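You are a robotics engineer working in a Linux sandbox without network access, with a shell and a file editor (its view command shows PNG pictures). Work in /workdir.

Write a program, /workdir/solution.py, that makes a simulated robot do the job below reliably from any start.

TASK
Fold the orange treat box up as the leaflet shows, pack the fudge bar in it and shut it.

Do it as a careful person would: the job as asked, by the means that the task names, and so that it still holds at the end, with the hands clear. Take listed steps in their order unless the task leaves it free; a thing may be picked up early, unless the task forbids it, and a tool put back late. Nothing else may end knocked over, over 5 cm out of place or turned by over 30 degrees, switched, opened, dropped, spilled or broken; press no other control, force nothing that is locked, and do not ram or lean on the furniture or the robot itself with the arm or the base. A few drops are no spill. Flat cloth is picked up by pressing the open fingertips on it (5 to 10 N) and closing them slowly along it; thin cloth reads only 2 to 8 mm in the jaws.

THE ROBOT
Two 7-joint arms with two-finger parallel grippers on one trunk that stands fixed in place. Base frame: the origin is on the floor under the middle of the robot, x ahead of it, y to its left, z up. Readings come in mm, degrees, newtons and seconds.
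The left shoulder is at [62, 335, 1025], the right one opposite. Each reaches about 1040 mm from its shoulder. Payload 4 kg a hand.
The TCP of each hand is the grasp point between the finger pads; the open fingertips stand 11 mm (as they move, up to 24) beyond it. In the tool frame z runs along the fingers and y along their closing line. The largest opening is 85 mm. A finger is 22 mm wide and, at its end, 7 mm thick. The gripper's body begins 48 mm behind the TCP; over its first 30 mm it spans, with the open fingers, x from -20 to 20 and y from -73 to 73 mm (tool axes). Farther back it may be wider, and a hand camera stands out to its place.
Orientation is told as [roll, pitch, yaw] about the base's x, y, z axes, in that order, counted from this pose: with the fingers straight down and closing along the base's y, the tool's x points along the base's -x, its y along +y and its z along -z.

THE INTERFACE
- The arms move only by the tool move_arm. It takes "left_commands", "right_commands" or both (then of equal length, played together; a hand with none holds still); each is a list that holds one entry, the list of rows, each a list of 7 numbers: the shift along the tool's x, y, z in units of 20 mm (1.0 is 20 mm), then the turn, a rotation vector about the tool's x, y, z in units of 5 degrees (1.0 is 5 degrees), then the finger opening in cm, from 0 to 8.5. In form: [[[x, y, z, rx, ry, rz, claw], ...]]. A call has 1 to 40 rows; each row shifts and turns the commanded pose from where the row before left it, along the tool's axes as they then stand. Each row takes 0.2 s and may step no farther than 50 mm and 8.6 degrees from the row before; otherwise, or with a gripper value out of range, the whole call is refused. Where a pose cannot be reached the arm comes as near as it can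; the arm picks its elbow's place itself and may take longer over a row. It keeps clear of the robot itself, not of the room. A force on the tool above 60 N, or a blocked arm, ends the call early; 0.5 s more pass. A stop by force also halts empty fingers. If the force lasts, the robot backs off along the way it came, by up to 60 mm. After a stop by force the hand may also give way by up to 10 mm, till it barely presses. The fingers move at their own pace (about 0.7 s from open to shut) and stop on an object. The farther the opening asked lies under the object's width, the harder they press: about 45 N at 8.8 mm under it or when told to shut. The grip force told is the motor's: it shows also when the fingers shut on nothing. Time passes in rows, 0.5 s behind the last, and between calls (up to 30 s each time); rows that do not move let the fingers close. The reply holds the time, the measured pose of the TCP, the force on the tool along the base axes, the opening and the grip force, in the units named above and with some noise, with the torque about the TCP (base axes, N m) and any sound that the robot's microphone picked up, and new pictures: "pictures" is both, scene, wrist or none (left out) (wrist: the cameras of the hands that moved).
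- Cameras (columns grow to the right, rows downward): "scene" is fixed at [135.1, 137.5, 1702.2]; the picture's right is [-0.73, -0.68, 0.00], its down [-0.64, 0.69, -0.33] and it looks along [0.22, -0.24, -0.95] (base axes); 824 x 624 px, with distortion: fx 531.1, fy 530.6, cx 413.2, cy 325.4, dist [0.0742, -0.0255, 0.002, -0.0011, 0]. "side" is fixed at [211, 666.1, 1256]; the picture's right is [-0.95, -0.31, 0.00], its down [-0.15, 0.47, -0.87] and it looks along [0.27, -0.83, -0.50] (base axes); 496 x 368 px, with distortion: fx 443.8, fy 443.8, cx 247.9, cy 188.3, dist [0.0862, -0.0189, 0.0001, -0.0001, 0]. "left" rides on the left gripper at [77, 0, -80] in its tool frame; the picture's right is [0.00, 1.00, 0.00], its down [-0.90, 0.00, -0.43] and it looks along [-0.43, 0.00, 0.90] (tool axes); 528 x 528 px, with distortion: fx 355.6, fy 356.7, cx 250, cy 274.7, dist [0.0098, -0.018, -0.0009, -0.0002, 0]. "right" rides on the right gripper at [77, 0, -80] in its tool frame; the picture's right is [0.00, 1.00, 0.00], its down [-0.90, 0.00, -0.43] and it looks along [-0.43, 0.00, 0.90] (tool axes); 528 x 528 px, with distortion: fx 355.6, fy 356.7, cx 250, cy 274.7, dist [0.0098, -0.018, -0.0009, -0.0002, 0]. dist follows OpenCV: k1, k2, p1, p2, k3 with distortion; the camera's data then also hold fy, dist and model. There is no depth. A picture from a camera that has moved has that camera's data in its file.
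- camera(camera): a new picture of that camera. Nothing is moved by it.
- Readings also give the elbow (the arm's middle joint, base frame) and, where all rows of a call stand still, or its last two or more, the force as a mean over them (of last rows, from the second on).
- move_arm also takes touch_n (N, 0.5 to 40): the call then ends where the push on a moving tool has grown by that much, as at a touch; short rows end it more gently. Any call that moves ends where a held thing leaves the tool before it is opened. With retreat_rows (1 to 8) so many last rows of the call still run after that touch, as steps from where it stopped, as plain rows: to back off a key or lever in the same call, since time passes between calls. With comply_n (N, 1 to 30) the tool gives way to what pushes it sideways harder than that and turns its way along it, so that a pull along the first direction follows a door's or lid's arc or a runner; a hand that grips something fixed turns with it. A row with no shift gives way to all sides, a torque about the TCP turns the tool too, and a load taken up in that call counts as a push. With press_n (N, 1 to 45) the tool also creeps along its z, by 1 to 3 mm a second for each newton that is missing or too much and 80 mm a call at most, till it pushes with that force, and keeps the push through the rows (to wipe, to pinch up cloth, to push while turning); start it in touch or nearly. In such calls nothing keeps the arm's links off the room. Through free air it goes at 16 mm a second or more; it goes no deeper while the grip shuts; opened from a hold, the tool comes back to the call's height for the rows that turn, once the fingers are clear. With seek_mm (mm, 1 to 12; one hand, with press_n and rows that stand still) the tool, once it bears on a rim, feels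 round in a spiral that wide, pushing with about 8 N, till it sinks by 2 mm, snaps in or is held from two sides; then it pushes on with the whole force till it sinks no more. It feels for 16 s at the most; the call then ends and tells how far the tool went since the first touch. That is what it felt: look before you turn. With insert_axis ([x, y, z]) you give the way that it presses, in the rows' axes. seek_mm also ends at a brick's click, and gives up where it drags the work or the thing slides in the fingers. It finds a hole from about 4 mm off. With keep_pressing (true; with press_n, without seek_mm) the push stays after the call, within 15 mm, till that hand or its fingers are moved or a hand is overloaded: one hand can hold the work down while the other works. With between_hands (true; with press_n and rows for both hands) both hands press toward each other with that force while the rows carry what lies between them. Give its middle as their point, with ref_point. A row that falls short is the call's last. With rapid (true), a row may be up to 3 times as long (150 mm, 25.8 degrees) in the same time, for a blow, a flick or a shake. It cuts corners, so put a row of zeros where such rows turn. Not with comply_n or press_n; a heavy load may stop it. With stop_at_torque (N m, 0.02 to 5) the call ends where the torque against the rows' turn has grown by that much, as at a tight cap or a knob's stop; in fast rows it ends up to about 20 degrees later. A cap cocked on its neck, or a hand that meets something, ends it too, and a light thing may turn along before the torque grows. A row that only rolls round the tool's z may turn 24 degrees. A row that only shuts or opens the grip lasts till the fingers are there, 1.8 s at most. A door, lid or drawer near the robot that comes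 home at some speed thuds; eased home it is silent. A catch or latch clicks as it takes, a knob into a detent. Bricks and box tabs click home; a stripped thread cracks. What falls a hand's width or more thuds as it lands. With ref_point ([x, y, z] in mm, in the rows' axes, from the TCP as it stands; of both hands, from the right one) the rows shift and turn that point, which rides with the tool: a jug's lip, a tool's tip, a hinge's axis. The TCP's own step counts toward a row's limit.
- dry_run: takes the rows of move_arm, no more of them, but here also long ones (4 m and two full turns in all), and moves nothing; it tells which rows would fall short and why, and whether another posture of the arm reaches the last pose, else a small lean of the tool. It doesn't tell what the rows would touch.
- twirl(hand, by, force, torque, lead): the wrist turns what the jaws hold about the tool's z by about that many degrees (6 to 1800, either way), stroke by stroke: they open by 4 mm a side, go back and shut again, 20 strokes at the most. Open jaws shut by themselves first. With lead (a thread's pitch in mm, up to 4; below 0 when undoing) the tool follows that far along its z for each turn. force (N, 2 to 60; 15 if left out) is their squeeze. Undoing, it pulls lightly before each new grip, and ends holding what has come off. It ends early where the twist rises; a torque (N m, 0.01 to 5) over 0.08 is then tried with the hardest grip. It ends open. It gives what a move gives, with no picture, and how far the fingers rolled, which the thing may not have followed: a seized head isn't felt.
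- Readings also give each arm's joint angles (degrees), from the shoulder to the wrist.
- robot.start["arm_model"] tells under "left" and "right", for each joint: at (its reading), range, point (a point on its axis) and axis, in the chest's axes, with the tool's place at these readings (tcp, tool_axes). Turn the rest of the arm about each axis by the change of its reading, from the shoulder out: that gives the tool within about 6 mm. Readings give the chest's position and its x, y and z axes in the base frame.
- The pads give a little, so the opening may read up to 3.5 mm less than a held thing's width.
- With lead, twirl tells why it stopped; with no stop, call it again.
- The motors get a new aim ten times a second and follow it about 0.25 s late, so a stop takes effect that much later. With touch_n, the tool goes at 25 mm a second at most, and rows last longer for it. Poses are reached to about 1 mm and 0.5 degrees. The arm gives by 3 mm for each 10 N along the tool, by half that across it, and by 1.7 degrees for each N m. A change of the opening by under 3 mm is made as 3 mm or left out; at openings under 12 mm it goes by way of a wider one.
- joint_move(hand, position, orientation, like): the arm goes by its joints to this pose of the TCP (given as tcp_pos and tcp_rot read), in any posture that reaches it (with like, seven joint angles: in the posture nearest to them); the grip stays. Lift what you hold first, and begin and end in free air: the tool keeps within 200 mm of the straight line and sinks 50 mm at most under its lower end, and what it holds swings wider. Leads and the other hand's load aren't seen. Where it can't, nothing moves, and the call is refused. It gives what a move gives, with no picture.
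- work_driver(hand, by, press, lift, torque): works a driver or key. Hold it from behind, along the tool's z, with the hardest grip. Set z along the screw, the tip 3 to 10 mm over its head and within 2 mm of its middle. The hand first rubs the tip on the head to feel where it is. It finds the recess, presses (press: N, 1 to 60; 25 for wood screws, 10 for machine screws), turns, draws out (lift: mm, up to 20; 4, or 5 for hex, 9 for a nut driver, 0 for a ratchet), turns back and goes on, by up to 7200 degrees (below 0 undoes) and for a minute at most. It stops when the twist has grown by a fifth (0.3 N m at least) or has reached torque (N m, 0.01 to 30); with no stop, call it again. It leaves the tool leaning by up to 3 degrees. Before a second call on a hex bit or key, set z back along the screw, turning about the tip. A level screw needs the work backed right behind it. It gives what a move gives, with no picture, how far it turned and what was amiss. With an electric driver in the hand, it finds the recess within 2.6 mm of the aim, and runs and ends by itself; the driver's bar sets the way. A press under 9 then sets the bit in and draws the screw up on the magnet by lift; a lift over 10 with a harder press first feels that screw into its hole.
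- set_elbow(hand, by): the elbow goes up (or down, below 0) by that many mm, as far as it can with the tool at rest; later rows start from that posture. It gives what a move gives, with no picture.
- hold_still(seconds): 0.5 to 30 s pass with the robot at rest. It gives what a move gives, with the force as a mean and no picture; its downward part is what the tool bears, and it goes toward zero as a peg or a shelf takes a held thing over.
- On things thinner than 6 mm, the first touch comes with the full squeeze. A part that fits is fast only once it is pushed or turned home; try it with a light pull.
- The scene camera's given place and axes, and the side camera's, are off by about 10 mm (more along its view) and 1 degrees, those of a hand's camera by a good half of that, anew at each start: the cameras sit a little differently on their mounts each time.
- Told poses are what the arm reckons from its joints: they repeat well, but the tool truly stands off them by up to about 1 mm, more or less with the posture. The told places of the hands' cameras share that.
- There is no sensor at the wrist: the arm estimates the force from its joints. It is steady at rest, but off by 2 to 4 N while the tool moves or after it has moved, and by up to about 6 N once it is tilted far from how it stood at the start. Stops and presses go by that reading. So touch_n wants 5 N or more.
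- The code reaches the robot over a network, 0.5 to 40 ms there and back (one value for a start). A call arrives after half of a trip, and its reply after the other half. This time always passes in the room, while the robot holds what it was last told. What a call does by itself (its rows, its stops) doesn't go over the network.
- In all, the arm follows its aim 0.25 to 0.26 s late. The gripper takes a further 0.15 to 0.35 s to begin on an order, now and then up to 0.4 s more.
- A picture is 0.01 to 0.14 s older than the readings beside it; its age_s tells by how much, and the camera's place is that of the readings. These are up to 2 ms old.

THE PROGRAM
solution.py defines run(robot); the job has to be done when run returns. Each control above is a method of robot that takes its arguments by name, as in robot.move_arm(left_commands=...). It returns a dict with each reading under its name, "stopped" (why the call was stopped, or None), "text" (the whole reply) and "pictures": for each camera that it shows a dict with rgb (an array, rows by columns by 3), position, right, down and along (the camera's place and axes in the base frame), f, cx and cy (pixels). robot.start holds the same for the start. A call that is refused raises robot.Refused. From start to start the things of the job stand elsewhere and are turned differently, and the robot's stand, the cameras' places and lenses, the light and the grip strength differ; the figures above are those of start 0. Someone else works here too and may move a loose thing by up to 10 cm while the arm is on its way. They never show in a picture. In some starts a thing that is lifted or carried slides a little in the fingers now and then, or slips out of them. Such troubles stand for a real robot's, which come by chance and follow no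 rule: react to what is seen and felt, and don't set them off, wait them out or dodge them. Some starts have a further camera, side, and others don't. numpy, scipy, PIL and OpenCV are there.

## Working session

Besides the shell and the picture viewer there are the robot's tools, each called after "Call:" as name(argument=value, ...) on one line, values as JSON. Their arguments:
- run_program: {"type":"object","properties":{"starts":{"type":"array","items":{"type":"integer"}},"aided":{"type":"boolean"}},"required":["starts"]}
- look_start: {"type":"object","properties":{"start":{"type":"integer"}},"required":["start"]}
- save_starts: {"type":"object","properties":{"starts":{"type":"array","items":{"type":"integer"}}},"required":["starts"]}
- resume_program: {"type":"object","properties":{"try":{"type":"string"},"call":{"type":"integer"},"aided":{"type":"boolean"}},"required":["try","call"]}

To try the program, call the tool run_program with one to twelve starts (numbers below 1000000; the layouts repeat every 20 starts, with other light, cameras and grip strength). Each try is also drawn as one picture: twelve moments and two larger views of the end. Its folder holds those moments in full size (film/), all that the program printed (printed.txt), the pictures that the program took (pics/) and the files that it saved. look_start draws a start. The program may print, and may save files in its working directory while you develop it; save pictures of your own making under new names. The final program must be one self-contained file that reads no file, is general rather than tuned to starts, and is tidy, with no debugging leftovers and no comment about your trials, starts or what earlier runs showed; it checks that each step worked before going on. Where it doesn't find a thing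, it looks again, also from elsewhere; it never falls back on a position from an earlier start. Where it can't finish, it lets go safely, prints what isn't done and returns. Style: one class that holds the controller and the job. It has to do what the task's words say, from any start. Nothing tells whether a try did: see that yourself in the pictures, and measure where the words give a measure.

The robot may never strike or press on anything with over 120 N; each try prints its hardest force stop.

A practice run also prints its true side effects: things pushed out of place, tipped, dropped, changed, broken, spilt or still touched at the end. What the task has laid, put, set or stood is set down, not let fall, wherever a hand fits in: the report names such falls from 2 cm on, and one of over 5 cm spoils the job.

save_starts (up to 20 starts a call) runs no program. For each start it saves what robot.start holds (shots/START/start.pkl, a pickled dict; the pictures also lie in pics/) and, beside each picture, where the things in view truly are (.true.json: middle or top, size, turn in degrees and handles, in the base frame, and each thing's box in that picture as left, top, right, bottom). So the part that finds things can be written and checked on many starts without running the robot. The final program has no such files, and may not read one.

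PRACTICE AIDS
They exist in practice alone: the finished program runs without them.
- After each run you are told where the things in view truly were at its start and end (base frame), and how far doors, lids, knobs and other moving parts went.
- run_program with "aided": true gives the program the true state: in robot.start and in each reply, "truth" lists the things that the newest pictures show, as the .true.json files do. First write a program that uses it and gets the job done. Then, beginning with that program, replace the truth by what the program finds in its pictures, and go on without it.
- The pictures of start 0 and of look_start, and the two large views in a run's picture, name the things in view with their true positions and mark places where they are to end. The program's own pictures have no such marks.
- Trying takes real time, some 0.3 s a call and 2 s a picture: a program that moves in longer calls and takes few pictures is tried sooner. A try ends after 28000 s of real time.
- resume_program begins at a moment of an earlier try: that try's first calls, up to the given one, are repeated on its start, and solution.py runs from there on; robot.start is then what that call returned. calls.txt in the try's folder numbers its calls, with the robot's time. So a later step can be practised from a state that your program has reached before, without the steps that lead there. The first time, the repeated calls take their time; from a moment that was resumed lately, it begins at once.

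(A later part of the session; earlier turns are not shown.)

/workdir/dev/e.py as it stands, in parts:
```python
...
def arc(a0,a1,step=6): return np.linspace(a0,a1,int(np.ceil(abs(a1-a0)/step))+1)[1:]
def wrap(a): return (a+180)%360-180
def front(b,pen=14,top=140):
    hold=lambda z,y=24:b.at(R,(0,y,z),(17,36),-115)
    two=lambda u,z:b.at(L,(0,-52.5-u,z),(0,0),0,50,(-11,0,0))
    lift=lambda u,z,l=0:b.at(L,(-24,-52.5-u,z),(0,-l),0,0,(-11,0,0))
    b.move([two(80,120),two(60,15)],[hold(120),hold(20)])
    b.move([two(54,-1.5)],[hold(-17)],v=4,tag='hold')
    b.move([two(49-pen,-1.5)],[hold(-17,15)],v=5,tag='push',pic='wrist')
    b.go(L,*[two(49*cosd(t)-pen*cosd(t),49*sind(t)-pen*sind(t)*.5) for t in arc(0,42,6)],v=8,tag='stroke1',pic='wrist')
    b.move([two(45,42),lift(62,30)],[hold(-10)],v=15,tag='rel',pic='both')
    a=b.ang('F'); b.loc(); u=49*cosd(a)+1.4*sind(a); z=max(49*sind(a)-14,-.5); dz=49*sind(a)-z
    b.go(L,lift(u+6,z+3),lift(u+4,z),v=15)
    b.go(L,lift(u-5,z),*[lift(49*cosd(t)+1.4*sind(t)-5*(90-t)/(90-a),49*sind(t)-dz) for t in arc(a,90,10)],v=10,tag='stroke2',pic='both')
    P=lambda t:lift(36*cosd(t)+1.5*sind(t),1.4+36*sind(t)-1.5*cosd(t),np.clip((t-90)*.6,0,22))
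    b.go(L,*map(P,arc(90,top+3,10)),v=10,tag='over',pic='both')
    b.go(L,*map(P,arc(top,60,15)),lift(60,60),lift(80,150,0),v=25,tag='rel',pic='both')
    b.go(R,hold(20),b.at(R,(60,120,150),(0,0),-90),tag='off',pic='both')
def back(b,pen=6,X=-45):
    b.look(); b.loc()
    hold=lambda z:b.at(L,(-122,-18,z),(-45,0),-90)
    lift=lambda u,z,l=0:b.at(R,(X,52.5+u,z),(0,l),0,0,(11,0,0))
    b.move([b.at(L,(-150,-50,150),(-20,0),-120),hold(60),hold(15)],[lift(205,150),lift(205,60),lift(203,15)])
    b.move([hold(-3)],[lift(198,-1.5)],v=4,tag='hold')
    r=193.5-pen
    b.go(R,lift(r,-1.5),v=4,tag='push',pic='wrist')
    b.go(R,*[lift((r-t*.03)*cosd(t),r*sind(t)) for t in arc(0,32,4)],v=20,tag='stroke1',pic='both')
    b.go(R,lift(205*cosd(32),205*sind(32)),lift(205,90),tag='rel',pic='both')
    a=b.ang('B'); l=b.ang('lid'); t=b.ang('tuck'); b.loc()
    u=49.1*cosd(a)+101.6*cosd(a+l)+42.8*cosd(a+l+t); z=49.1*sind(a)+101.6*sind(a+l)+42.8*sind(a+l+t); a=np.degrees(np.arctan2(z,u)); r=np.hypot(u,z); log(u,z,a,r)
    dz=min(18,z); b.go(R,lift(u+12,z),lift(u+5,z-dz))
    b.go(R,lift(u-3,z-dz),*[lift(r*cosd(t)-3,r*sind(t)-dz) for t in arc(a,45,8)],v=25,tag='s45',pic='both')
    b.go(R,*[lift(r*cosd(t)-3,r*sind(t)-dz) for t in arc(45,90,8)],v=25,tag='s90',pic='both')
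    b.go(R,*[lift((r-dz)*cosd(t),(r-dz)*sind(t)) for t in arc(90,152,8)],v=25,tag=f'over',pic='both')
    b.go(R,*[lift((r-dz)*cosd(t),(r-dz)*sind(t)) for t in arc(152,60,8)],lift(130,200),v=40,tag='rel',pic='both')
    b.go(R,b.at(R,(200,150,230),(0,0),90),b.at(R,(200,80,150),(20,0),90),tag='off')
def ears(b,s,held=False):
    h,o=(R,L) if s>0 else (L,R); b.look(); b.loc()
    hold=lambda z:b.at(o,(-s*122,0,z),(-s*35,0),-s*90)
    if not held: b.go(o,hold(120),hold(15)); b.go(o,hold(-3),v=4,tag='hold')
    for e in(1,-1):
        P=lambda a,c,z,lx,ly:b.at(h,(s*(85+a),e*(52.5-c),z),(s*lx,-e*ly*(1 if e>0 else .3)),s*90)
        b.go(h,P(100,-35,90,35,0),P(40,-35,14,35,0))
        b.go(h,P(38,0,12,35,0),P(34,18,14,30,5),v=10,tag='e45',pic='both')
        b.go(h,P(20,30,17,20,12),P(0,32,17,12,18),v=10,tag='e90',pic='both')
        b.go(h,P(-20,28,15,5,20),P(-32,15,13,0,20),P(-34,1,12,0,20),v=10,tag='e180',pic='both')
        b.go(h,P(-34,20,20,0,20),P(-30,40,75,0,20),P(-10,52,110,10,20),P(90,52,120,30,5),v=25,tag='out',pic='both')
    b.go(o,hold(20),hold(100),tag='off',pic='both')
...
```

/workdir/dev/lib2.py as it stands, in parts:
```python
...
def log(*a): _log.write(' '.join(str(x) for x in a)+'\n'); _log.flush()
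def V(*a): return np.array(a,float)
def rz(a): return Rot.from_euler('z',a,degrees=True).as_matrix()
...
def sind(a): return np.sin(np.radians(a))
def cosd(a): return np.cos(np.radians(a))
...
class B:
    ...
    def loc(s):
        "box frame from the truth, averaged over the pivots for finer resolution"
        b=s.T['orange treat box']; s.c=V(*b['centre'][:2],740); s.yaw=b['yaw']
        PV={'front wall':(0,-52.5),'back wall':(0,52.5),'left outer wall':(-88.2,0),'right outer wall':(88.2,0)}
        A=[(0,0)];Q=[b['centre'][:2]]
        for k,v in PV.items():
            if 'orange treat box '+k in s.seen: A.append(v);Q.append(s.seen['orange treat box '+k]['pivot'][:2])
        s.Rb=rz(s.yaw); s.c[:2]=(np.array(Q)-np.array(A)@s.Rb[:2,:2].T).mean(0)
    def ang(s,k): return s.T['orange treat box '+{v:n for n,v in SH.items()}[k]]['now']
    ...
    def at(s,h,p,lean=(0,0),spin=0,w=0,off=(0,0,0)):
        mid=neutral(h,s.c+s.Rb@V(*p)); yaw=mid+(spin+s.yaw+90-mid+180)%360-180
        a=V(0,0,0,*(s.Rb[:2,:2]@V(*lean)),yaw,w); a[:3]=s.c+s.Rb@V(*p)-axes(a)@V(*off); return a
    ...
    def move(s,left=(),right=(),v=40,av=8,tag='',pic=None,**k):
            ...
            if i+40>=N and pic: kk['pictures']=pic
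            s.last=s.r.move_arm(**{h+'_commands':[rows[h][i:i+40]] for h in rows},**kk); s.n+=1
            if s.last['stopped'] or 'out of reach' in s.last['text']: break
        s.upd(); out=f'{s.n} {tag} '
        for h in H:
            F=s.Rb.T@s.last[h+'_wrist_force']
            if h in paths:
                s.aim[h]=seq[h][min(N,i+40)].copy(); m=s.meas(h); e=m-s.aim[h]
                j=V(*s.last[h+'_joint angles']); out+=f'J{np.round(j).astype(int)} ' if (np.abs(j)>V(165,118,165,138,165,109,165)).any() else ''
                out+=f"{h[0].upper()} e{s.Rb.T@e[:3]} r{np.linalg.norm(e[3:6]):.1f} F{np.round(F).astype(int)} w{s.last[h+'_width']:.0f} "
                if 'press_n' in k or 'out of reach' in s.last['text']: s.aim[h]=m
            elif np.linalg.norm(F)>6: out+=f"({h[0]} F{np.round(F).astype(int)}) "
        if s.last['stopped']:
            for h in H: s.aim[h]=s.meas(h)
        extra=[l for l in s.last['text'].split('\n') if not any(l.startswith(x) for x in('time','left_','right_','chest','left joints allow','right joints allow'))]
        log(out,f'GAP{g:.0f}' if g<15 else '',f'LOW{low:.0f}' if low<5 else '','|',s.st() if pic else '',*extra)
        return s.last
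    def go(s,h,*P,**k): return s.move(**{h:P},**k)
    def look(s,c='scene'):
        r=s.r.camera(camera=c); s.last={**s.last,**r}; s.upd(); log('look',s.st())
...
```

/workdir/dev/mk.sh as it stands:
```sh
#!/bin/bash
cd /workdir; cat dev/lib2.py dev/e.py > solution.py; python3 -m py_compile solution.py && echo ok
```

```bash
cd /workdir
python3 - <<'E'
s=open('dev/lib2.py').read()
s=s.replace("V(165,118,165,138,165,109,165)).any() else","V(165,118,165,138,165,109,165)).any() or j[5]<18 else")
open('dev/lib2.py','w').write(s)
s=open('dev/e.py').read()
s=s.replace("""    b.go(L,*map(P,arc(90,top+3,10)),v=10,tag='over',pic='both')
""","""    for a0,a1 in((90,150),(150,165),(165,176)): b.go(L,*map(P,arc(a0,a1,10)),v=10,tag='over',pic='both')
""").replace('top=140','top=174')
s=s.replace("""    b.go(R,*[lift((r-dz)*cosd(t),(r-dz)*sind(t)) for t in arc(90,152,8)],v=25,tag=f'over',pic='both')
    b.go(R,*[lift((r-dz)*cosd(t),(r-dz)*sind(t)) for t in arc(152,60,8)],lift(130,200),v=40,tag='rel',pic='both')
""","""    P=lambda q,t,l=0:lift(q*cosd(t)+1.5*sind(t),1.4+q*sind(t)-1.5*cosd(t),l)
    b.go(R,*[P(r-dz,t) for t in arc(90,135,8)],v=25,tag=f'over',pic='both')
    b.go(R,P(120,135,4),P(70,133,10),P(38,135,10),v=25,tag=f'slide',pic='both')
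    for a0,a1 in((135,150),(150,165),(165,176)): b.go(R,*[P(38,t,10) for t in arc(a0,a1,8)],v=10,tag='flat',pic='both')
    b.go(R,P(38,150,10),P(60,130,10),P(120,110,5),P(160,85),P(180,70),lift(130,200),v=25,tag='rel',pic='both')
""")
s=s[:s.index('def ears')]+'''    b.go(L,hold(20),hold(100),b.at(L,(-200,-50,150),(-10,0),-90),tag='off',pic='both')
def place(b,C):
    b.look(); b.loc(); c0,y0=b.c.copy(),b.yaw
    P=lambda z,w:b.at(L,(-40,-52.5,z),(0,0),0,w)
    b.go(L,b.at(L,(-120,-100,130),(0,0),0,50),P(100,50),P(25,50)); b.go(L,P(25,0),tag='pinch',pic='both')
    b.c=V(*C,740); b.yaw=-90; b.Rb=rz(-90)
    b.go(L,P(25,0),v=20,tag='placed',pic='both'); b.go(L,P(25,40)); b.go(L,P(100,40),b.at(L,(-150,-80,150),(0,0),-45,0),tag='up',pic='both')
def ears(b,s):
    h,o=(R,L) if s>0 else (L,R); b.look(); b.loc()
    hold=lambda z:b.at(o,(-s*122,0,z),(-s*35,0),-s*90)
    b.go(o,hold(120),hold(15)); b.go(o,hold(-1),v=4,tag='hold')
    for e in(1,-1):
        P=lambda a,c,z,lx,ly:b.at(h,(s*(85+a),e*(52.5-c),z),(s*lx,-e*ly*(1 if e>0 else 0)),s*90)
        b.go(h,P(100,-50,90,35,0),P(34,-50,12,35,0),P(34,-20,12,35,0))
        b.go(h,P(38,0,12,35,0),P(34,18,12,30,5),P(20,30,12,20,12),P(0,32,12,12,18),v=10,tag='e90',pic='both')
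        b.go(h,P(-20,28,12,5,20),P(-32,17,12,0,20),P(-34,8,12,0,20),v=10,tag='e180',pic='both')
        b.go(h,P(-34,25,20,0,20),P(-30,45,75,0,20),P(-10,55,110,10,20),P(90,55,120,30,5),v=25,tag='out',pic='both')
    b.go(o,hold(20),hold(100),tag='off',pic='both')
def run(robot):
    b=B(robot); b.loc()
    front(b); back(b); place(b,(485,-40)); ears(b,1); ears(b,-1)
'''
open('dev/e.py','w').write(s)
E
cat > dev/lg.sh <<'E'
#!/bin/bash
d=$(ls -d /workdir/runs/* | sort -V | tail -${2:-1} | head -1); echo $d
grep -E "${1:-.}" $d/log.txt | sed 's/\.0,/,/g; s/\.0\]/]/g; s/  */ /g; s/\[ /[/g' | sed -E 's/[LR] e\[-?[01]\.[0-9]? -?[01]\.[0-9]? -?[01]\.?[0-9]?\] r0\.[0-9] //g; s/ w0//g; s/\([lr] F[^)]*\) //g; s/ t0//; s/-0 /0 /g' | cut -c1-${3:-200}
E
dev/mk.sh
```

```text
ok
```

Call:
resume_program(try="015_start1", call=8, aided=true)

```text
start 1: the program ran to its end; ended at 175 s after 61 calls; force stops 0; side effects: none; picture: runs/020_start1/film.png
truly, at the start (base frame, mm): orange treat box middle [427.0, -17.0, 741.0], turned -173.0 degrees; fudge bar middle [330.0, 290.0, 751.0], turned 151.0 degrees; orange treat box inside top [427.0, -21.0, 743.0], turned -173.0 degrees; orange treat box back wall middle [436.0, -94.0, 741.0], turned to -0.0 degrees (shut 90.0, open 0.0); orange treat box lid middle [446.0, -168.0, 741.0], turned to -0.0 degrees (shut 90.0, open 0.0); orange treat box left back ear middle [543.0, -79.0, 741.0], turned to 0.0 degrees (shut 90.0, open 0.0); orange treat box left lid wing middle [540.0, -158.0, 741.0], turned to 0.0 degrees (shut 90.0, open 0.0); orange treat box right back ear middle [330.0, -106.0, 741.0], turned to 0.0 degrees (shut 90.0, open 0.0); orange treat box right lid wing middle [352.0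, -181.0, 741.0], turned to 0.0 degrees (shut 90.0, open 0.0); orange treat box tuck flap middle [454.0, -240.0, 741.0], turned to -0.0 degrees (shut 90.0, open 0.0); orange treat box left outer wall middle [539.0, -3.0, 741.0], turned to -0.0 degrees (shut 90.0, open 0.0); orange treat box left front ear middle [524.0, 71.0, 741.0], turned to -0.0 degrees (shut 90.0, open 0.0); orange treat box right outer wall middle [315.0, -31.0, 741.0], turned to -0.0 degrees (shut 90.0, open 0.0); orange treat box front wall middle [417.0, 59.0, 741.0], turned to 0.0 degrees (shut 90.0, open 0.0); orange treat box left wall top middle [567.0, 0.0, 741.0], turned to 0.0 degrees (shut 90.0, open 0.0); orange treat box right wall top middle [287.0, -35.0, 741.0], turned to -0.0 degrees (shut 90.0, open 0.0)
truly, at the end (base frame, mm): orange treat box middle [382.0, -158.0, 760.0], turned -97.0 degrees; fudge bar middle [330.0, 290.0, 751.0], turned 151.0 degrees; orange treat box inside top [386.0, -158.0, 760.0], turned -97.0 degrees; orange treat box front wall middle [335.0, -152.0, 803.0], turned to 75.3 degrees (shut 90.0, open 0.0); orange treat box right front ear middle [313.0, -255.0, 803.0], turned to -24.0 degrees (shut 90.0, open 0.0); orange treat box right outer wall middle [367.0, -270.0, 760.0], turned to 0.0 degrees (shut 90.0, open 0.0); orange treat box right wall top middle [364.0, -297.0, 760.0], turned to -0.0 degrees (shut 90.0, open 0.0); orange treat box left inner wall middle [403.0, 9.0, 761.0], turned to 0.0 degrees (shut 90.0, open 0.0); orange treat box right inner wall middle [360.0, -324.0, 761.0], turned to -0.0 degrees (shut 90.0, open 0.0); orange treat box left front ear middle [339.0, -46.0, 803.0], turned to -26.5 degrees (shut 90.0, open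 0.0); orange treat box left wall top middle [400.0, -18.0, 761.0], turned to 0.8 degrees (shut 90.0, open 0.0); orange treat box back wall middle [455.0, -167.0, 742.0], turned to 20.3 degrees (shut 90.0, open 0.0); orange treat box right back ear middle [439.0, -274.0, 742.0], turned to -0.1 degrees (shut 90.0, open 0.0); orange treat box left outer wall middle [396.0, -46.0, 760.0], turned to 0.0 degrees (shut 90.0, open 0.0); orange treat box left back ear middle [467.0, -60.0, 742.0], turned to -0.1 degrees (shut 90.0, open 0.0); orange treat box right lid wing middle [518.0, -271.0, 750.0], turned to -0.0 degrees (shut 90.0, open 0.0)
truly, parts that move: orange treat box back wall turns from 90 (shut) to 0 (open) degrees: -0 at the start, -0 to 23.8 on the way, 20.3 at the end; orange treat box lid turns from 90 (shut) to 0 (open) degrees: -0 at the start, -0 to 27.2 on the way, 10 at the end; orange treat box left back ear turns from 90 (shut) to 0 (open) degrees: 0 at the start, -0.9 to 0 on the way, -0.1 at the end; orange treat box left lid wing turns from 90 (shut) to 0 (open) degrees: 0 at the start, 0 to 0 on the way, 0 at the end; orange treat box right back ear turns from 90 (shut) to 0 (open) degrees: 0 at the start, -1.9 to 0.1 on the way, -0.1 at the end; orange treat box right lid wing turns from 90 (shut) to 0 (open) degrees: 0 at the start, 0 to 0 on the way, -0 at the end; orange treat box tuck flap turns from 90 (shut) to 0 (open) degrees: -0 at the start, -0 to 4.4 on the way, 1 at the end; orange treat box left outer wall turns from 90 (shut) to 0 (open) degrees: -0 at the start, -0.1 to 0.7 on the way, 0 at the end
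```

```bash
cd /workdir && dev/lg.sh 'box|GAP|J\[|stop|reach'
```

```text
/workdir/runs/020_start1
3 push L e[0.7 -13.9 1.7] r1.1 F[-1 -19 8] w51 R e[-0.4 8.4 21.7] r0.4 F[5 6 46] | box[0 0 1] 0 
4 stroke1 L e[0.1 -14. 0.7] r1.3 F[-2 -19 7] w50 | box[0 0 1] 0 F=35
5 rel F[0 1 -1] R e[-0.5 -0.4 14.8] r0.5 F[4 -5 32] | box[0 0 1] 0 F=14
7 stroke2 L e[0.1 -2.7 -0.7] r0.2 F[1 -4 2] | box[0 0 1] 0 F=87
8 over L e[0.4 -4.7 3.6] r0.3 F[-2 -10 9] | box[0 0 1] 0 F=140 lfe=-8 rfe=-8
9 over L e[0. -5.6 8.6] r0.7 F[-6 -12 20] | box[0 0 1] 0 F=147 lfe=-26 rfe=-26
10 over L e[0.1 -3.8 10. ] r0.4 F[-6 -11 22] | box[0 0 1] 0 F=158 lfe=-66 rfe=-66
11 rel F[1 0 -2] | box[0 0 1] 0 F=81 lfe=-32 rfe=-32
12 off F[-1 -1 1] | box[0 0 2] 0 F=81 lfe=-32 rfe=-32
look box[0 0 2] 0 F=81 lfe=-32 rfe=-32
16 push R e[2.5 5. 1.2] r0.6 F[1 10 2] | box[1 -1 2] 0 F=81 lfe=-32
17 stroke1 R e[0.2 -0.7 -1. ] r0.1 F[0 0 1] | box[1 -2 2] -1 F=81 lfe=-32
18 rel F[0 -1 -1] | box[1 -2 2] -1 F=81 lfe=-32 rfe=-32
20 s45 F[0 1 -3] | box[1 -1 3] 0 t1 F=81 B=24 lfe=-32 lid=27 tuck=4
21 s90 R e[0. -0.7 -1. ] r0.2 F[0 0 0] | box[1 -1 2] 0 F=81 B=22 lfe=-32 rfe=-32 lid=10
22 over F[0 0 1] | box[1 -1 2] 0 F=81 B=22 lfe=-32 rfe=-32 lid=10
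23 slide F[0 -2 0] | box[1 -1 2] 0 F=81 B=22 lfe=-32 lid=10
24 flat F[1 0 1] | box[1 -1 2] 0 F=81 B=22 lfe=-32 lid=10
25 flat R e[-0.1 -0.1 -1. ] r0.3 F[0 1 0] | box[1 -1 2] 0 F=81 B=22 lfe=-32 rfe=-32 lid=10
26 flat F[1 1 3] | box[1 -1 2] 0 F=81 B=22 lfe=-32 rfe=-32 lid=10
27 rel F[1 -2 0] | box[1 -1 2] 0 F=81 B=22 lfe=-32 rfe=-32 lid=10
29 off F[1 0 0] | box[0 -1 2] 0 F=81 lfe=-32 rfe=-32 lid=10
look box[0 -1 2] 0 F=81 lfe=-32 rfe=-32 lid=10
31 pinch L e[6. 0.7 24.2] r0.6 F[-4 -5 52] w18 | box[0 0 2] 0 F=78 B=22 lfe=-30 rfe=-31
32 placed L e[20. -74.2 -0.5] r1.5 F[1 0 0] w1 | box[34 -110 2] -2 F=75 B=22 lfe=-24 rfe=-24 lid=10 stopped in row 3 (left hand): the held thing left the tool; the commanded pose is now the measured o
35 up F[1 1 0] | box[34 -110 2] -2 lfe=-24 rfe=-24 lid=10
look box[34 -110 2] -2 lfe=-24 rfe=-24 lid=10
39 e90 J[6 37 -26 143 -34 -22 -82] F[1 -1 0] | box[-6 -28 2] -13 B=17 lfe=-24 rfe=-24 lid=10
40 e180 J[55 36 20 131 -75 -2 -57] F[1 1 -1] | box[-6 -28 2] -13 F=75 B=17 lfe=-24 lid=10
41 out F[-1 0 -1] | box[-6 -28 2] -13 F=75 B=17 lfe=-24
42 J[-64 36 -48 145 -20 22 -54] R e[57.9 -30.7 67.4] r0.3 F[0 -2 -1] | right hand out of reach, approached as far as the arm can: row 4 (row 4: joint 4 at its end (1 is at the shoulder); short by 20.0
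43 e90 J[12 33 -9 133 -32 12 -81] R e[0.5 0.4 0. ] r0.4 F[0 -1 1] | box[-6 -28 2] -13 F=75 B=17 lfe=-24 rfe=-24
44 e180 R e[0.6 0.6 -0. ] r0.4 F[1 2 -1] | box[-6 -28 2] -13 F=75 B=17 lfe=-24 rfe=-24
45 out F[0 0 -1] | box[-6 -28 2] -13 F=75 B=17 lfe=-24
46 off F[1 1 -1] | box[-6 -29 2] -13 F=75 B=17 lfe=-24
look box[-6 -29 2] -13 F=75 B=17 lfe=-24
47 J[-63 51 -84 145 65 21 -174] R e[-0.5 2.5 94. ] r0.3 F[-1 1 0] | right hand out of reach, approached as far as the arm can: row 4 (row 4: joint 4, 7 at its end (1 is at the shoulder); short by 24.0
48 hold J[-62 50 -81 145 67 19 -175] R e[-0.2 4.3 103.5] r0.3 F[0 -1 2] | right hand out of reach, approached as far as the arm can: row 3 (row 3: joint 4, 7 at its end (1 is at the shoulder); short b
50 e90 J[58 37 21 128 -113 16 -8] F[1 1 0] | box[9 -9 18] 8 t18 F=75 B=17 lfe=-24 rfe=-24
51 e180 J[50 40 -7 115 -117 -20 -8] F[0 1 0] | box[9 -9 18] 8 t18 F=75 B=17 lfe=-24 rfe=-24 lid=10
52 out J[-36 47 -71 120 -152 -33 59] F[1 0 -1] | box[9 -9 18] 8 t18 F=75 B=17 lfe=-24 rfe=-24
53 J[-20 56 -50 132 -142 -7 53] F[1 -1 0] | 
54 e90 J[14 43 -35 116 -149 -24 36] F[0 0 0] | box[52 43 20] 1 t21 F=75 B=20 lfe=-24 rfe=-24
55 e180 J[34 42 -27 110 -148 -36 24] F[0 1 0] | box[79 51 19] 10 t19 F=75 B=20 lfe=-26 rfe=-24
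56 out J[-33 50 -70 114 -154 -41 61] F[0 0 0] | box[79 57 20] 8 t21 F=75 B=20 lfe=-26 rfe=-24 lid=10
57 off J[-60 51 -77 145 69 17 -175] R e[-0.1 5. -6.6] r1.2 F[0 0 0] | box[79 57 20] 8 t21 F=75 B=20 lfe=-26 rfe=-24 right hand out of reach, approached as far as the arm can: row 1 (row 1: joint 4, 7 
```

```bash
cd /workdir
python3 - <<'E'
s=open('dev/e.py').read()
s=s.replace("for a0,a1 in((90,150),(150,165),(165,176)): b.go","for a0,a1 in((90,146),): b.go").replace('top=174','top=146')
a=s.index('def back'); b=s.index('def ears')
s=s[:a]+'''class Stop(Exception): pass
def need(c,t):
    if not c: log('ABORT',t); raise Stop
def back(b,pen=4.5,X=-32):
    b.look(); b.loc()
    hold=lambda z:b.at(L,(-122,-18,z),(-45,0),-90)
    lift=lambda u,z,l=0,w=24:b.at(R,(X,52.5+u,z),(0,l),0,w,(11,0,0))
    b.move([b.at(L,(-150,-50,150),(-20,0),-120),hold(60),hold(15)],[lift(205,150),lift(205,60),lift(203,15)])
    b.move([hold(-4)],[lift(199,3)],v=4,tag='hold',pic='both')
    for k in range(5):
        a=b.ang('B'); l=b.ang('lid'); t=b.ang('tuck'); b.loc()
        u=49.1*cosd(a)+101.6*cosd(a+l)+42.8*cosd(a+l+t); z=49.1*sind(a)+101.6*sind(a+l)+42.8*sind(a+l+t); a=np.degrees(np.arctan2(z,u)); r=np.hypot(u,z); log('edge',V(u,z,a,r))
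        dz=min(18,z+1); b.go(R,lift(u+12,z+3),lift(u+5,z-dz),v=15)
        if dz>10: break
        b.go(R,lift(u-pen,z-dz),v=4,tag='push',pic='wrist')
        b.go(R,*[lift((r-pen-t*.05)*cosd(t),r*sind(t)-dz) for t in arc(a,36,4)],v=20,tag='stroke1',pic='both')
        b.go(R,lift(208*cosd(36),208*sind(36)),lift(208,90),tag='rel',pic='both')
    b.go(R,lift(u-3,z-dz),*[lift(r*cosd(t)-3,r*sind(t)-dz-8*min(1,t/60)) for t in arc(a,90,8)],v=25,tag='s90',pic='both')
    P=lambda q,t,l=0:lift(q*cosd(t)+1.5*sind(t),1.4+q*sind(t)-1.5*cosd(t),l)
    b.go(R,*[P(r-dz-8,t) for t in arc(90,135,8)],v=25,tag=f'over',pic='both')
    b.go(R,P(120,135,4),P(70,128,10),P(38,130,10),v=25,tag=f'slide',pic='both')
    b.go(R,P(38,138,10),P(38,146,10),v=10,tag='flat',pic='both')
    b.go(R,P(38,120,10),P(60,100,15),P(110,75,15),P(160,60,5),P(190,60),lift(110,220,0,0),v=25,tag='rel',pic='both')
    b.move([hold(20),hold(100),b.at(L,(-200,-50,150),(-10,0),-90)],[b.at(R,(200,150,230),(0,0),90),b.at(R,(230,80,150),(10,0),90)],tag='off',pic='both')
    need(b.ang('B')>55,'back')
def place(b,C):
    b.look(); b.loc(); c0,y0=b.c.copy(),b.yaw
    P=lambda z,w:b.at(L,(-45,-56,z),(0,-8),-90,w)
    b.go(L,b.at(L,(-120,-90,130),(0,-8),-90,50),P(100,50),P(25,50)); b.go(L,P(25,0),tag='pinch',pic='both')
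    b.c=V(*C,740); b.yaw=-90; b.Rb=rz(-90)
    b.go(L,P(25,0),v=20,tag='placed',pic='both'); b.go(L,P(25,40)); b.go(L,P(100,40),b.at(L,(-180,-50,150),(0,0),-90,0),tag='up',pic='both')
'''+s[b:s.index('def run')]+'''def run(robot):
    b=B(robot); b.loc()
    try:
        front(b); back(b); place(b,(485,-40)); ears(b,1); ears(b,-1)
    except Stop: pass
'''
open('dev/e.py','w').write(s)
E
dev/mk.sh
```

```text
ok
```

Call:
resume_program(try="015_start1", call=8, aided=true)

```text
start 1: the program ran to its end; ended at 94 s after 26 calls; force stops 0; side effects: none; picture: runs/021_start1/film.png
truly, at the start (base frame, mm): orange treat box middle [427.0, -17.0, 741.0], turned -173.0 degrees; fudge bar middle [330.0, 290.0, 751.0], turned 151.0 degrees; orange treat box inside top [427.0, -21.0, 743.0], turned -173.0 degrees; orange treat box back wall middle [436.0, -94.0, 741.0], turned to -0.0 degrees (shut 90.0, open 0.0); orange treat box lid middle [446.0, -168.0, 741.0], turned to -0.0 degrees (shut 90.0, open 0.0); orange treat box left back ear middle [543.0, -79.0, 741.0], turned to 0.0 degrees (shut 90.0, open 0.0); orange treat box left lid wing middle [540.0, -158.0, 741.0], turned to 0.0 degrees (shut 90.0, open 0.0); orange treat box right back ear middle [330.0, -106.0, 741.0], turned to 0.0 degrees (shut 90.0, open 0.0); orange treat box right lid wing middle [352.0, -181.0, 741.0], turned to 0.0 degrees (shut 90.0, open 0.0); orange treat box tuck flap middle [454.0, -240.0, 741.0], turned to -0.0 degrees (shut 90.0, open 0.0); orange treat box left outer wall middle [539.0, -3.0, 741.0], turned to -0.0 degrees (shut 90.0, open 0.0); orange treat box left front ear middle [524.0, 71.0, 741.0], turned to -0.0 degrees (shut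 90.0, open 0.0); orange treat box right outer wall middle [315.0, -31.0, 741.0], turned to -0.0 degrees (shut 90.0, open 0.0); orange treat box front wall middle [417.0, 59.0, 741.0], turned to 0.0 degrees (shut 90.0, open 0.0); orange treat box left wall top middle [567.0, 0.0, 741.0], turned to 0.0 degrees (shut 90.0, open 0.0); orange treat box right wall top middle [287.0, -35.0, 741.0], turned to -0.0 degrees (shut 90.0, open 0.0)
truly, at the end (base frame, mm): orange treat box middle [373.0, -72.0, 742.0], turned -92.0 degrees; fudge bar middle [330.0, 290.0, 751.0], turned 151.0 degrees; orange treat box inside top [377.0, -72.0, 743.0], turned -92.0 degrees; orange treat box right lid wing middle [434.0, -169.0, 819.0], turned to -1.0 degrees (shut 90.0, open 0.0); orange treat box left front ear middle [316.0, 38.0, 763.0], turned to -0.8 degrees (shut 90.0, open 0.0); orange treat box left inner wall middle [379.0, 96.0, 742.0], turned to 0.0 degrees (shut 90.0, open 0.0); orange treat box left lid wing middle [441.0, 20.0, 819.0], turned to -1.0 degrees (shut 90.0, open 0.0); orange treat box left wall top middle [378.0, 69.0, 742.0], turned to 0.9 degrees (shut 90.0, open 0.0); orange treat box right inner wall middle [367.0, -240.0, 742.0], turned to -0.0 degrees (shut 90.0, open 0.0); orange treat box right back ear middle [439.0, -182.0, 757.0], turned to 0.1 degrees (shut 90.0, open 0.0); orange treat box left outer wall middle [377.0, 41.0, 742.0], turned to -0.0 degrees (shut 90.0, open 0.0); orange treat box right wall top middle [368.0, -213.0, 742.0], turned to -0.0 degrees (shut 90.0, open 0.0); orange treat box left back ear middle [447.0, 33.0, 757.0], turned to 0.4 degrees (shut 90.0, open 0.0); orange treat box tuck flap middle [401.0, -73.0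, 880.0], turned to 1.4 degrees (shut 90.0, open 0.0); orange treat box right outer wall middle [369.0, -185.0, 742.0], turned to 0.0 degrees (shut 90.0, open 0.0); orange treat box right front ear middle [308.0, -177.0, 763.0], turned to -0.8 degrees (shut 90.0, open 0.0)
truly, parts that move: orange treat box back wall turns from 90 (shut) to 0 (open) degrees: -0 at the start, -0.1 to 80.9 on the way, 37.7 at the end; orange treat box lid turns from 90 (shut) to 0 (open) degrees: -0 at the start, -0 to 142 on the way, 79.1 at the end; orange treat box left back ear turns from 90 (shut) to 0 (open) degrees: 0 at the start, 0 to 0.4 on the way, 0.4 at the end; orange treat box left lid wing turns from 90 (shut) to 0 (open) degrees: 0 at the start, -11.1 to 0 on the way, -1 at the end; orange treat box right back ear turns from 90 (shut) to 0 (open) degrees: 0 at the start, 0 to 0.1 on the way, 0.1 at the end; orange treat box right lid wing turns from 90 (shut) to 0 (open) degrees: 0 at the start, -11.1 to 0 on the way, -1 at the end; orange treat box tuck flap turns from 90 (shut) to 0 (open) degrees: -0 at the start, -0 to 4.1 on the way, 1.4 at the end; orange treat box left outer wall turns from 90 (shut) to 0 (open) degrees: -0 at the start, -0.1 to 0.3 on the way, -0 at the end
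```

```bash
cd /workdir && dev/lg.sh 'box|GAP|J\[|stop|reach|edge|ABORT' | tail -n +6
```

```text
8 over L e[0.3 -3.3 3.1] r0.1 F[-1 -8 6] | box[0 0 1] 0 F=138 lfe=-5 rfe=-5
9 rel F[1 0 0] | box[0 0 1] 0 F=69
10 off F[0 0 0] | box[0 0 2] 0 F=69
look box[0 0 2] 0 F=69
13 hold L e[-0.3 0.3 14.1] r1.0 F[-6 -1 34] F[0 1 2] w25 | box[1 0 2] 0 F=69
edge [193.5 0. 0. 193.5]
15 push R e[1.3 4. 0.8] r0.7 F[-1 10 2] w24 | box[0 0 2] 0 F=69
16 stroke1 F[1 1 -2] w25 | box[0 -1 2] -1 F=69 lid=6
17 rel R e[-0.6 -1.3 -1. ] r0.3 F[0 0 0] w25 | box[0 -1 2] -1 F=69 lid=6
edge [192.8 14. 4.2 193.3]
19 s90 F[1 3 0] w25 | box[1 0 2] 0 F=69 B=44 lid=62 tuck=4
20 over R e[0.1 -0.1 -1. ] r0.2 F[1 0 3] w25 | box[1 0 2] 0 F=69 B=81 lid=68 tuck=4
21 slide R e[-0.4 -0.2 6.8] r0.2 F[2 -4 17] w24 | box[1 0 1] 0 F=69 B=31 lid=140 lw=-6 rw=-6
22 flat R e[-0.7 -0.8 11.2] r0.2 F[3 -5 27] w24 | box[1 0 1] 0 F=69 B=45 lid=142 lw=-11 rw=-11
23 rel R e[0.5 -120.2 -166.2] r14.6 F[1 -1 0] w24 | box[1 0 1] 0 F=69 B=38 lid=116 stopped in row 3 (right hand): the held thing left the tool; the commanded pose is now the measured one
25 off F[1 -1 0] F[1 0 1] | box[1 -1 2] 0 
ABORT back
```

```bash
cd /workdir
python3 - <<'E'
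s=open('dev/e.py').read()
a=s.index('def back'); b=s.index('def place')
s=s[:a]+'''def lever(b,pen=6):
    hold=lambda z:b.at(R,(0,76,z),(17,36),-115)
    two=lambda r,t,dz=0:b.at(L,(0,52.5-r*cosd(t),r*sind(t)+dz),(0,0),0,50,(-11,0,0))
    b.move([two(185,0,120),two(165,0,15)],[hold(120),hold(20)])
    b.move([two(159,0,-1.5)],[hold(-8)],v=4,tag='hold')
    b.go(L,two(154-pen,0,-1.5),v=5,tag='push',pic='wrist')
    b.go(L,*[two(154-pen,t) for t in arc(0,50,4)],v=20,tag='lever',pic='both')
    b.go(L,*[two(154-pen,t) for t in arc(50,22,6)],two(172,22),two(185,0,60),v=20,tag='rel',pic='both')
    b.go(R,hold(20),hold(80),v=15,tag='off',pic='both'); b.loc()
def back(b,X=-35):
    b.look(); b.loc()
    hold=lambda z:b.at(L,(-122,-18,z),(-45,0),-90)
    lift=lambda u,z,l=0:b.at(R,(X,52.5+u,z),(0,l),0,0,(11,0,0))
    b.move([b.at(L,(-150,-50,150),(-20,0),-120),hold(60),hold(15)],[lift(205,170),lift(205,120),lift(205,100)])
    b.go(L,hold(0),v=4,tag='hold',pic='both')
    a=b.ang('B'); r=193.5; b.loc(); u=r*cosd(a); z=r*sind(a); dz=min(20,z)
    b.go(R,lift(u+12,z+3),lift(u+5,z-dz),v=15)
    b.go(R,lift(u-3,z-dz),*[lift(r*cosd(t)-3,r*sind(t)-dz) for t in arc(a,90,8)],v=25,tag='s90',pic='both')
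    P=lambda q,t,l=0:lift(q*cosd(t)+1.5*sind(t),1.4+q*sind(t)-1.5*cosd(t),l)
    b.go(R,*[P(r-dz,t) for t in arc(90,144,8)],v=25,tag=f'over',pic='both')
    b.go(R,*[P(r-dz,t) for t in arc(144,55,8)],lift(130,220),v=40,tag='rel',pic='both')
    b.move([hold(20),hold(100),b.at(L,(-200,-50,150),(-10,0),-90)],[b.at(R,(200,150,230),(0,0),90),b.at(R,(230,80,150),(10,0),90)],tag='off',pic='both')
    need(b.ang('B')>55,'back')
'''+s[b:]
s=s.replace("        front(b); back","        lever(b); front(b); back")
s=s.replace("""b.move([two(54,-1.5)],[hold(-17)],v=4,tag='hold')
""","""b.go(R,hold(-17),v=4,tag='hold',pic='both'); c=b.c.copy(); b.loc(); b.go(L,two(54,-1.5),v=4)
""").replace("R,(60,120,150),(0,0),-90)","R,(60,120,190),(0,0),-90)")
open('dev/e.py','w').write(s)
E
dev/mk.sh
```

```text
ok
```

Call:
resume_program(try="015_start1", call=8, aided=true)

```text
start 1: the program ran to its end; ended at 156 s after 57 calls; force stops 0; side effects: none; picture: runs/022_start1/film.png
truly, at the start (base frame, mm): orange treat box middle [427.0, -17.0, 741.0], turned -173.0 degrees; fudge bar middle [330.0, 290.0, 751.0], turned 151.0 degrees; orange treat box inside top [427.0, -21.0, 743.0], turned -173.0 degrees; orange treat box back wall middle [436.0, -94.0, 741.0], turned to -0.0 degrees (shut 90.0, open 0.0); orange treat box lid middle [446.0, -168.0, 741.0], turned to -0.0 degrees (shut 90.0, open 0.0); orange treat box left back ear middle [543.0, -79.0, 741.0], turned to 0.0 degrees (shut 90.0, open 0.0); orange treat box left lid wing middle [540.0, -158.0, 741.0], turned to 0.0 degrees (shut 90.0, open 0.0); orange treat box right back ear middle [330.0, -106.0, 741.0], turned to 0.0 degrees (shut 90.0, open 0.0); orange treat box right lid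 wing middle [352.0, -181.0, 741.0], turned to 0.0 degrees (shut 90.0, open 0.0); orange treat box tuck flap middle [454.0, -240.0, 741.0], turned to -0.0 degrees (shut 90.0, open 0.0); orange treat box left outer wall middle [539.0, -3.0, 741.0], turned to -0.0 degrees (shut 90.0, open 0.0); orange treat box left front ear middle [524.0, 71.0, 741.0], turned to -0.0 degrees (shut 90.0, open 0.0); orange treat box right outer wall middle [315.0, -31.0, 741.0], turned to -0.0 degrees (shut 90.0, open 0.0); orange treat box front wall middle [417.0, 59.0, 741.0], turned to 0.0 degrees (shut 90.0, open 0.0); orange treat box left wall top middle [567.0, 0.0, 741.0], turned to 0.0 degrees (shut 90.0, open 0.0); orange treat box right wall top middle [287.0, -35.0, 741.0], turned to -0.0 degrees (shut 90.0, open 0.0)
truly, at the end (base frame, mm): orange treat box middle [488.0, -38.0, 742.0], turned -90.0 degrees; fudge bar middle [330.0, 290.0, 751.0], turned 151.0 degrees; orange treat box inside top [492.0, -38.0, 743.0], turned -90.0 degrees; orange treat box right front ear middle [440.0, -124.0, 774.0], turned to 88.2 degrees (shut 90.0, open 0.0); orange treat box right back ear middle [539.0, -126.0, 774.0], turned to 81.6 degrees (shut 90.0, open 0.0); orange treat box right wall top middle [489.0, -179.0, 742.0], turned to 0.4 degrees (shut 90.0, open 0.0); orange treat box right outer wall middle [488.0, -151.0, 741.0], turned to -0.0 degrees (shut 90.0, open 0.0); orange treat box right inner wall middle [489.0, -206.0, 742.0], turned to -0.0 degrees (shut 90.0, open 0.0); orange treat box right lid wing middle [608.0, -132.0, 817.0], turned to 0.2 degrees (shut 90.0, open 0.0); orange treat box left inner wall middle [487.0, 130.0, 742.0], turned to 0.0 degrees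 (shut 90.0, open 0.0); orange treat box left wall top middle [487.0, 103.0, 742.0], turned to 0.6 degrees (shut 90.0, open 0.0); orange treat box left back ear middle [538.0, 48.0, 774.0], turned to 88.4 degrees (shut 90.0, open 0.0); orange treat box left front ear middle [439.0, 47.0, 774.0], turned to 88.3 degrees (shut 90.0, open 0.0); orange treat box left outer wall middle [487.0, 75.0, 742.0], turned to 0.0 degrees (shut 90.0, open 0.0); orange treat box left lid wing middle [607.0, 57.0, 817.0], turned to 0.1 degrees (shut 90.0, open 0.0); orange treat box front wall middle [421.0, -38.0, 761.0], turned to 53.4 degrees (shut 90.0, open 0.0)
truly, parts that move: orange treat box back wall turns from 90 (shut) to 0 (open) degrees: -0 at the start, -0 to 135.2 on the way, 48.8 at the end; orange treat box lid turns from 90 (shut) to 0 (open) degrees: -0 at the start, -1.3 to 11 on the way, -1.2 at the end; orange treat box left back ear turns from 90 (shut) to 0 (open) degrees: 0 at the start, -1.2 to 167.9 on the way, 88.4 at the end; orange treat box left lid wing turns from 90 (shut) to 0 (open) degrees: 0 at the start, 0 to 0.1 on the way, 0.1 at the end; orange treat box right back ear turns from 90 (shut) to 0 (open) degrees: 0 at the start, -0.9 to 161.7 on the way, 81.6 at the end; orange treat box right lid wing turns from 90 (shut) to 0 (open) degrees: 0 at the start, 0 to 0.2 on the way, 0.2 at the end; orange treat box tuck flap turns from 90 (shut) to 0 (open) degrees: -0 at the start, -0 to 2.8 on the way, 1.3 at the end; orange treat box left outer wall turns from 90 (shut) to 0 (open) degrees: -0 at the start, -0.1 to 2.2 on the way, 0 at the end
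```

```bash
cd /workdir && dev/lg.sh 'box|GAP|J\[|stop|reach|edge|ABORT' | grep -v ^look
```

```text
/workdir/runs/022_start1
3 push L e[1.6 -6. 1.7] r0.5 F[-1 -9 7] w50 | box[0 0 2] 0 
4 lever L e[-0. -6.4 1.2] r0.8 F[-1 -9 7] w50 | box[-1 18 40] 0 t46 F=6 B=46 LO=2
5 rel F[1 1 -1] w50 | box[-1 4 16] 0 t17 B=16 LO=2 RO=2
6 off R e[0.1 0.2 0. ] r0.2 F[-1 -1 -2] | box[0 -1 1] 0 B=16
8 hold R e[-0.1 -0.7 21.8] r0.8 F[8 -5 46] | box[0 0 1] 0 B=16
10 push L e[0.7 -14.2 1.7] r1.1 F[-2 -21 9] w51 R e[-0. 8.4 21.7] r0.2 F[7 7 44] | box[0 0 1] 0 B=16
11 stroke1 L e[0.2 -13. 0.6] r1.3 F[-1 -19 6] w50 | box[0 1 1] 0 F=37 B=16
12 rel F[0 1 0] R e[-0.1 -0.4 14.8] r0.7 F[6 -3 31] | box[0 1 1] 0 F=15 B=16
14 stroke2 L e[0.7 -2.5 -1.1] r0.3 F[0 -4 1] | box[0 0 1] 0 F=87 B=16
15 over L e[0.7 -3.9 2.1] r0.2 F[-2 -8 7] | box[0 0 1] 0 F=138 B=16 lfe=-6 rfe=-6
16 rel F[0 1 -1] | box[0 0 1] 0 F=69 B=16
17 off F[0 -1 -1] | box[0 0 2] 0 F=69 B=16
20 hold L e[0.2 0. 10.1] r0.9 F[-6 -1 28] | box[0 0 2] 0 F=69 B=16
22 s90 F[2 2 0] | box[1 -1 2] 0 F=69 B=83 lid=11 tuck=3
23 over F[0 2 3] | box[1 -1 2] 0 F=69 B=135 lid=11 tuck=3
24 rel R e[-0.2 0.1 -0. ] r0.2 F[1 0 -1] | box[1 -1 2] 0 F=69 B=65
26 off F[0 1 -1] F[0 -1 1] | box[1 -1 2] 0 
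28 pinch L e[-0.4 0.4 -1. ] r0.1 F[1 0 1] w3 | box[-2 0 1] 0 F=82 B=63
29 placed F[1 -1 3] w3 | box[-2 0 2] 0 F=82 B=55
31 up L e[0.8 1. -2.6] r0.3 F[0 0 -1] | box[-2 0 1] 0 F=69
35 e90 J[16 38 -8 121 -9 0 -102] F[1 0 0] | box[0 0 1] 0 F=69 B=64 rbe=109
36 e180 J[48 42 21 110 -14 13 -111] F[1 -3 -1] | box[1 2 4] 0 t2 F=69 B=43 rbe=162 LO=2
37 out F[0 -1 -1] | box[1 2 1] 0 F=69 B=47 rbe=82
39 e90 F[2 0 1] | box[1 2 1] 0 F=72 B=47 rfe=114 rbe=82
40 e180 F[1 2 0] | box[1 2 1] 0 F=51 B=47 rfe=172 rbe=82
41 out F[1 -1 -1] | box[1 2 1] 0 F=53 B=47 rfe=88 rbe=82
42 off F[0 0 0] | box[0 2 2] 0 F=53 rfe=88 rbe=82
46 e90 J[38 41 10 115 -65 8 -58] L e[-0.7 -0.9 -2.5] r0.2 F[0 1 0] | box[0 0 2] 1 F=53 B=61 lbe=105 rfe=88 rbe=82
47 e180 L e[-0.4 -0.7 -2.2] r0.4 F[1 0 -1] | box[0 1 4] 0 t2 F=53 B=49 lbe=168 rfe=88 rbe=82 RO=2
48 out F[1 0 0] | box[0 1 1] 0 F=53 B=49 lbe=88 rfe=88 rbe=82
50 e90 L e[-1. -0.9 -2. ] r0.3 F[0 1 1] | box[0 1 1] 0 F=70 B=49 lfe=112 lbe=88 rfe=88 rbe=82
51 e180 F[0 2 1] | box[0 1 1] 0 F=52 B=49 lfe=172 lbe=88 rfe=88 rbe=82
52 out F[1 1 0] | box[0 1 1] 0 F=53 B=49 lfe=88 lbe=88 rfe=88 rbe=82
53 off F[0 0 -2] | box[0 1 2] 0 F=53 lfe=88 lbe=88 rfe=88 rbe=82
```

```bash
cd /workdir && cp dev/e.py dev/e_022.py
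tail -3 runs/022_start1/calls.txt; python3 - <<'E'
s=open('dev/e.py').read()
s=s[:s.index('def front')]+'''class Stop(Exception): pass
def need(c,t):
    if not c: log('ABORT',t); raise Stop
def hold_base(b,s):
    o=L if s>0 else R
    return o,lambda z:b.at(o,(-s*10,-8,z),(-s*30,-5),-s*90)
def stand(b,s):
    h=R if s>0 else L; o,hold=hold_base(b,s); b.look(); b.loc()
    b.move(**{o:[hold(130),hold(70),hold(15)],h:[b.at(h,(s*200,100,230),(0,0),s*90),b.at(h,(s*55,52.5+175,200),(0,0),0)]}); b.go(o,hold(-4),v=4,tag='hold',pic='both')
    P=lambda t:b.at(h,(s*55,52.5+175*cosd(t)+1.5,175*sind(t)),(0,0),0,0,(11,0,0))
    b.go(h,P(35),*map(P,arc(35,97,8)),v=25,tag='standB',pic='both')
    b.go(h,*map(P,arc(97,55,8)),b.at(h,(s*55,180,230),(0,0),0),v=15,tag='rel',pic='both')
    F=lambda u,z:b.at(h,(s*60,-52.5-u,z),(0,0),0,0,(-11,0,0))
    b.go(h,b.at(h,(s*200,100,230),(0,0),s*45),b.at(h,(s*160,-100,150),(0,0),0),F(50,90),F(50,30)); b.go(h,F(15,32),F(.5,34),v=8,tag='standF',pic='both')
    b.go(h,F(15,34),F(35,34),F(50,90),v=8,tag='rel',pic='both')
def side(b,s):
    h=R if s>0 else L; N='R' if s>0 else 'L'; b.loc()
    O=lambda x,z,w=36,t=12:b.at(h,(s*x,0,z),(s*t,0),0,w,(0,-s*w/2,0))
    I=lambda x,z,ly=0,w=36:b.at(h,(s*x,0,z),(0,-ly),0,w,(0,s*w/2,0))
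    b.go(h,O(205,90),O(203,15)); b.go(h,O(198,-1),v=5); pen=4; r=104.3-pen
    b.go(h,O(192.5-pen,-1),v=4,tag='push',pic='wrist')
    b.go(h,*[O(88.2+(r-t*.06)*cosd(t),r*sind(t)) for t in arc(0,42,5)],v=12,tag='stroke1',pic='both')
    b.go(h,O(88.2+120*cosd(42),120*sind(42)),O(235,70),tag='rel',pic='both')
    o,t,i=b.ang(N+'O'),b.ang(N+'T'),b.ang(N+'I'); x=88.2+49.1*cosd(o)+6.9*cosd(o+t)+48.3*cosd(o+t+i); z=49.1*sind(o)+6.9*sind(o+t)+48.3*sind(o+t+i); log('edge',V(x,z))
    need(z>12,'side edge'); z0=max(0,z-16); b.go(h,I(x+22,z+5),I(x+16,z0),v=15)
    b.go(h,I(x+4,z0),I(x-2,z0+12),I(167,48),v=12,tag='a',pic='both')
    b.go(h,I(142,65,5),I(112,78,10),v=12,tag='b',pic='both')
    b.go(h,I(87,80,15),I(67,72,15),v=12,tag='c',pic='both')
    b.go(h,I(57,58,15),I(57,45,15),v=8,tag='d',pic='both')
    b.go(h,I(57,32,15),v=6,tag='e',pic='both')
    b.go(h,I(57,18,15),v=6,tag='f',pic='both')
    for w in(26,18,12): b.go(h,*[I(93-w-(36-w)*.1,18,15,w)]*4,v=6,tag=f'w{w}',pic='both')
def run(robot):
    b=B(robot); b.loc()
    try:
        stand(b,1); side(b,1)
    except Stop: pass
'''
open('dev/e.py','w').write(s)
E
dev/mk.sh
```

```text
63 151.4 s move_arm
64 154.4 s move_arm
65 155.7 s move_arm
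ok
```

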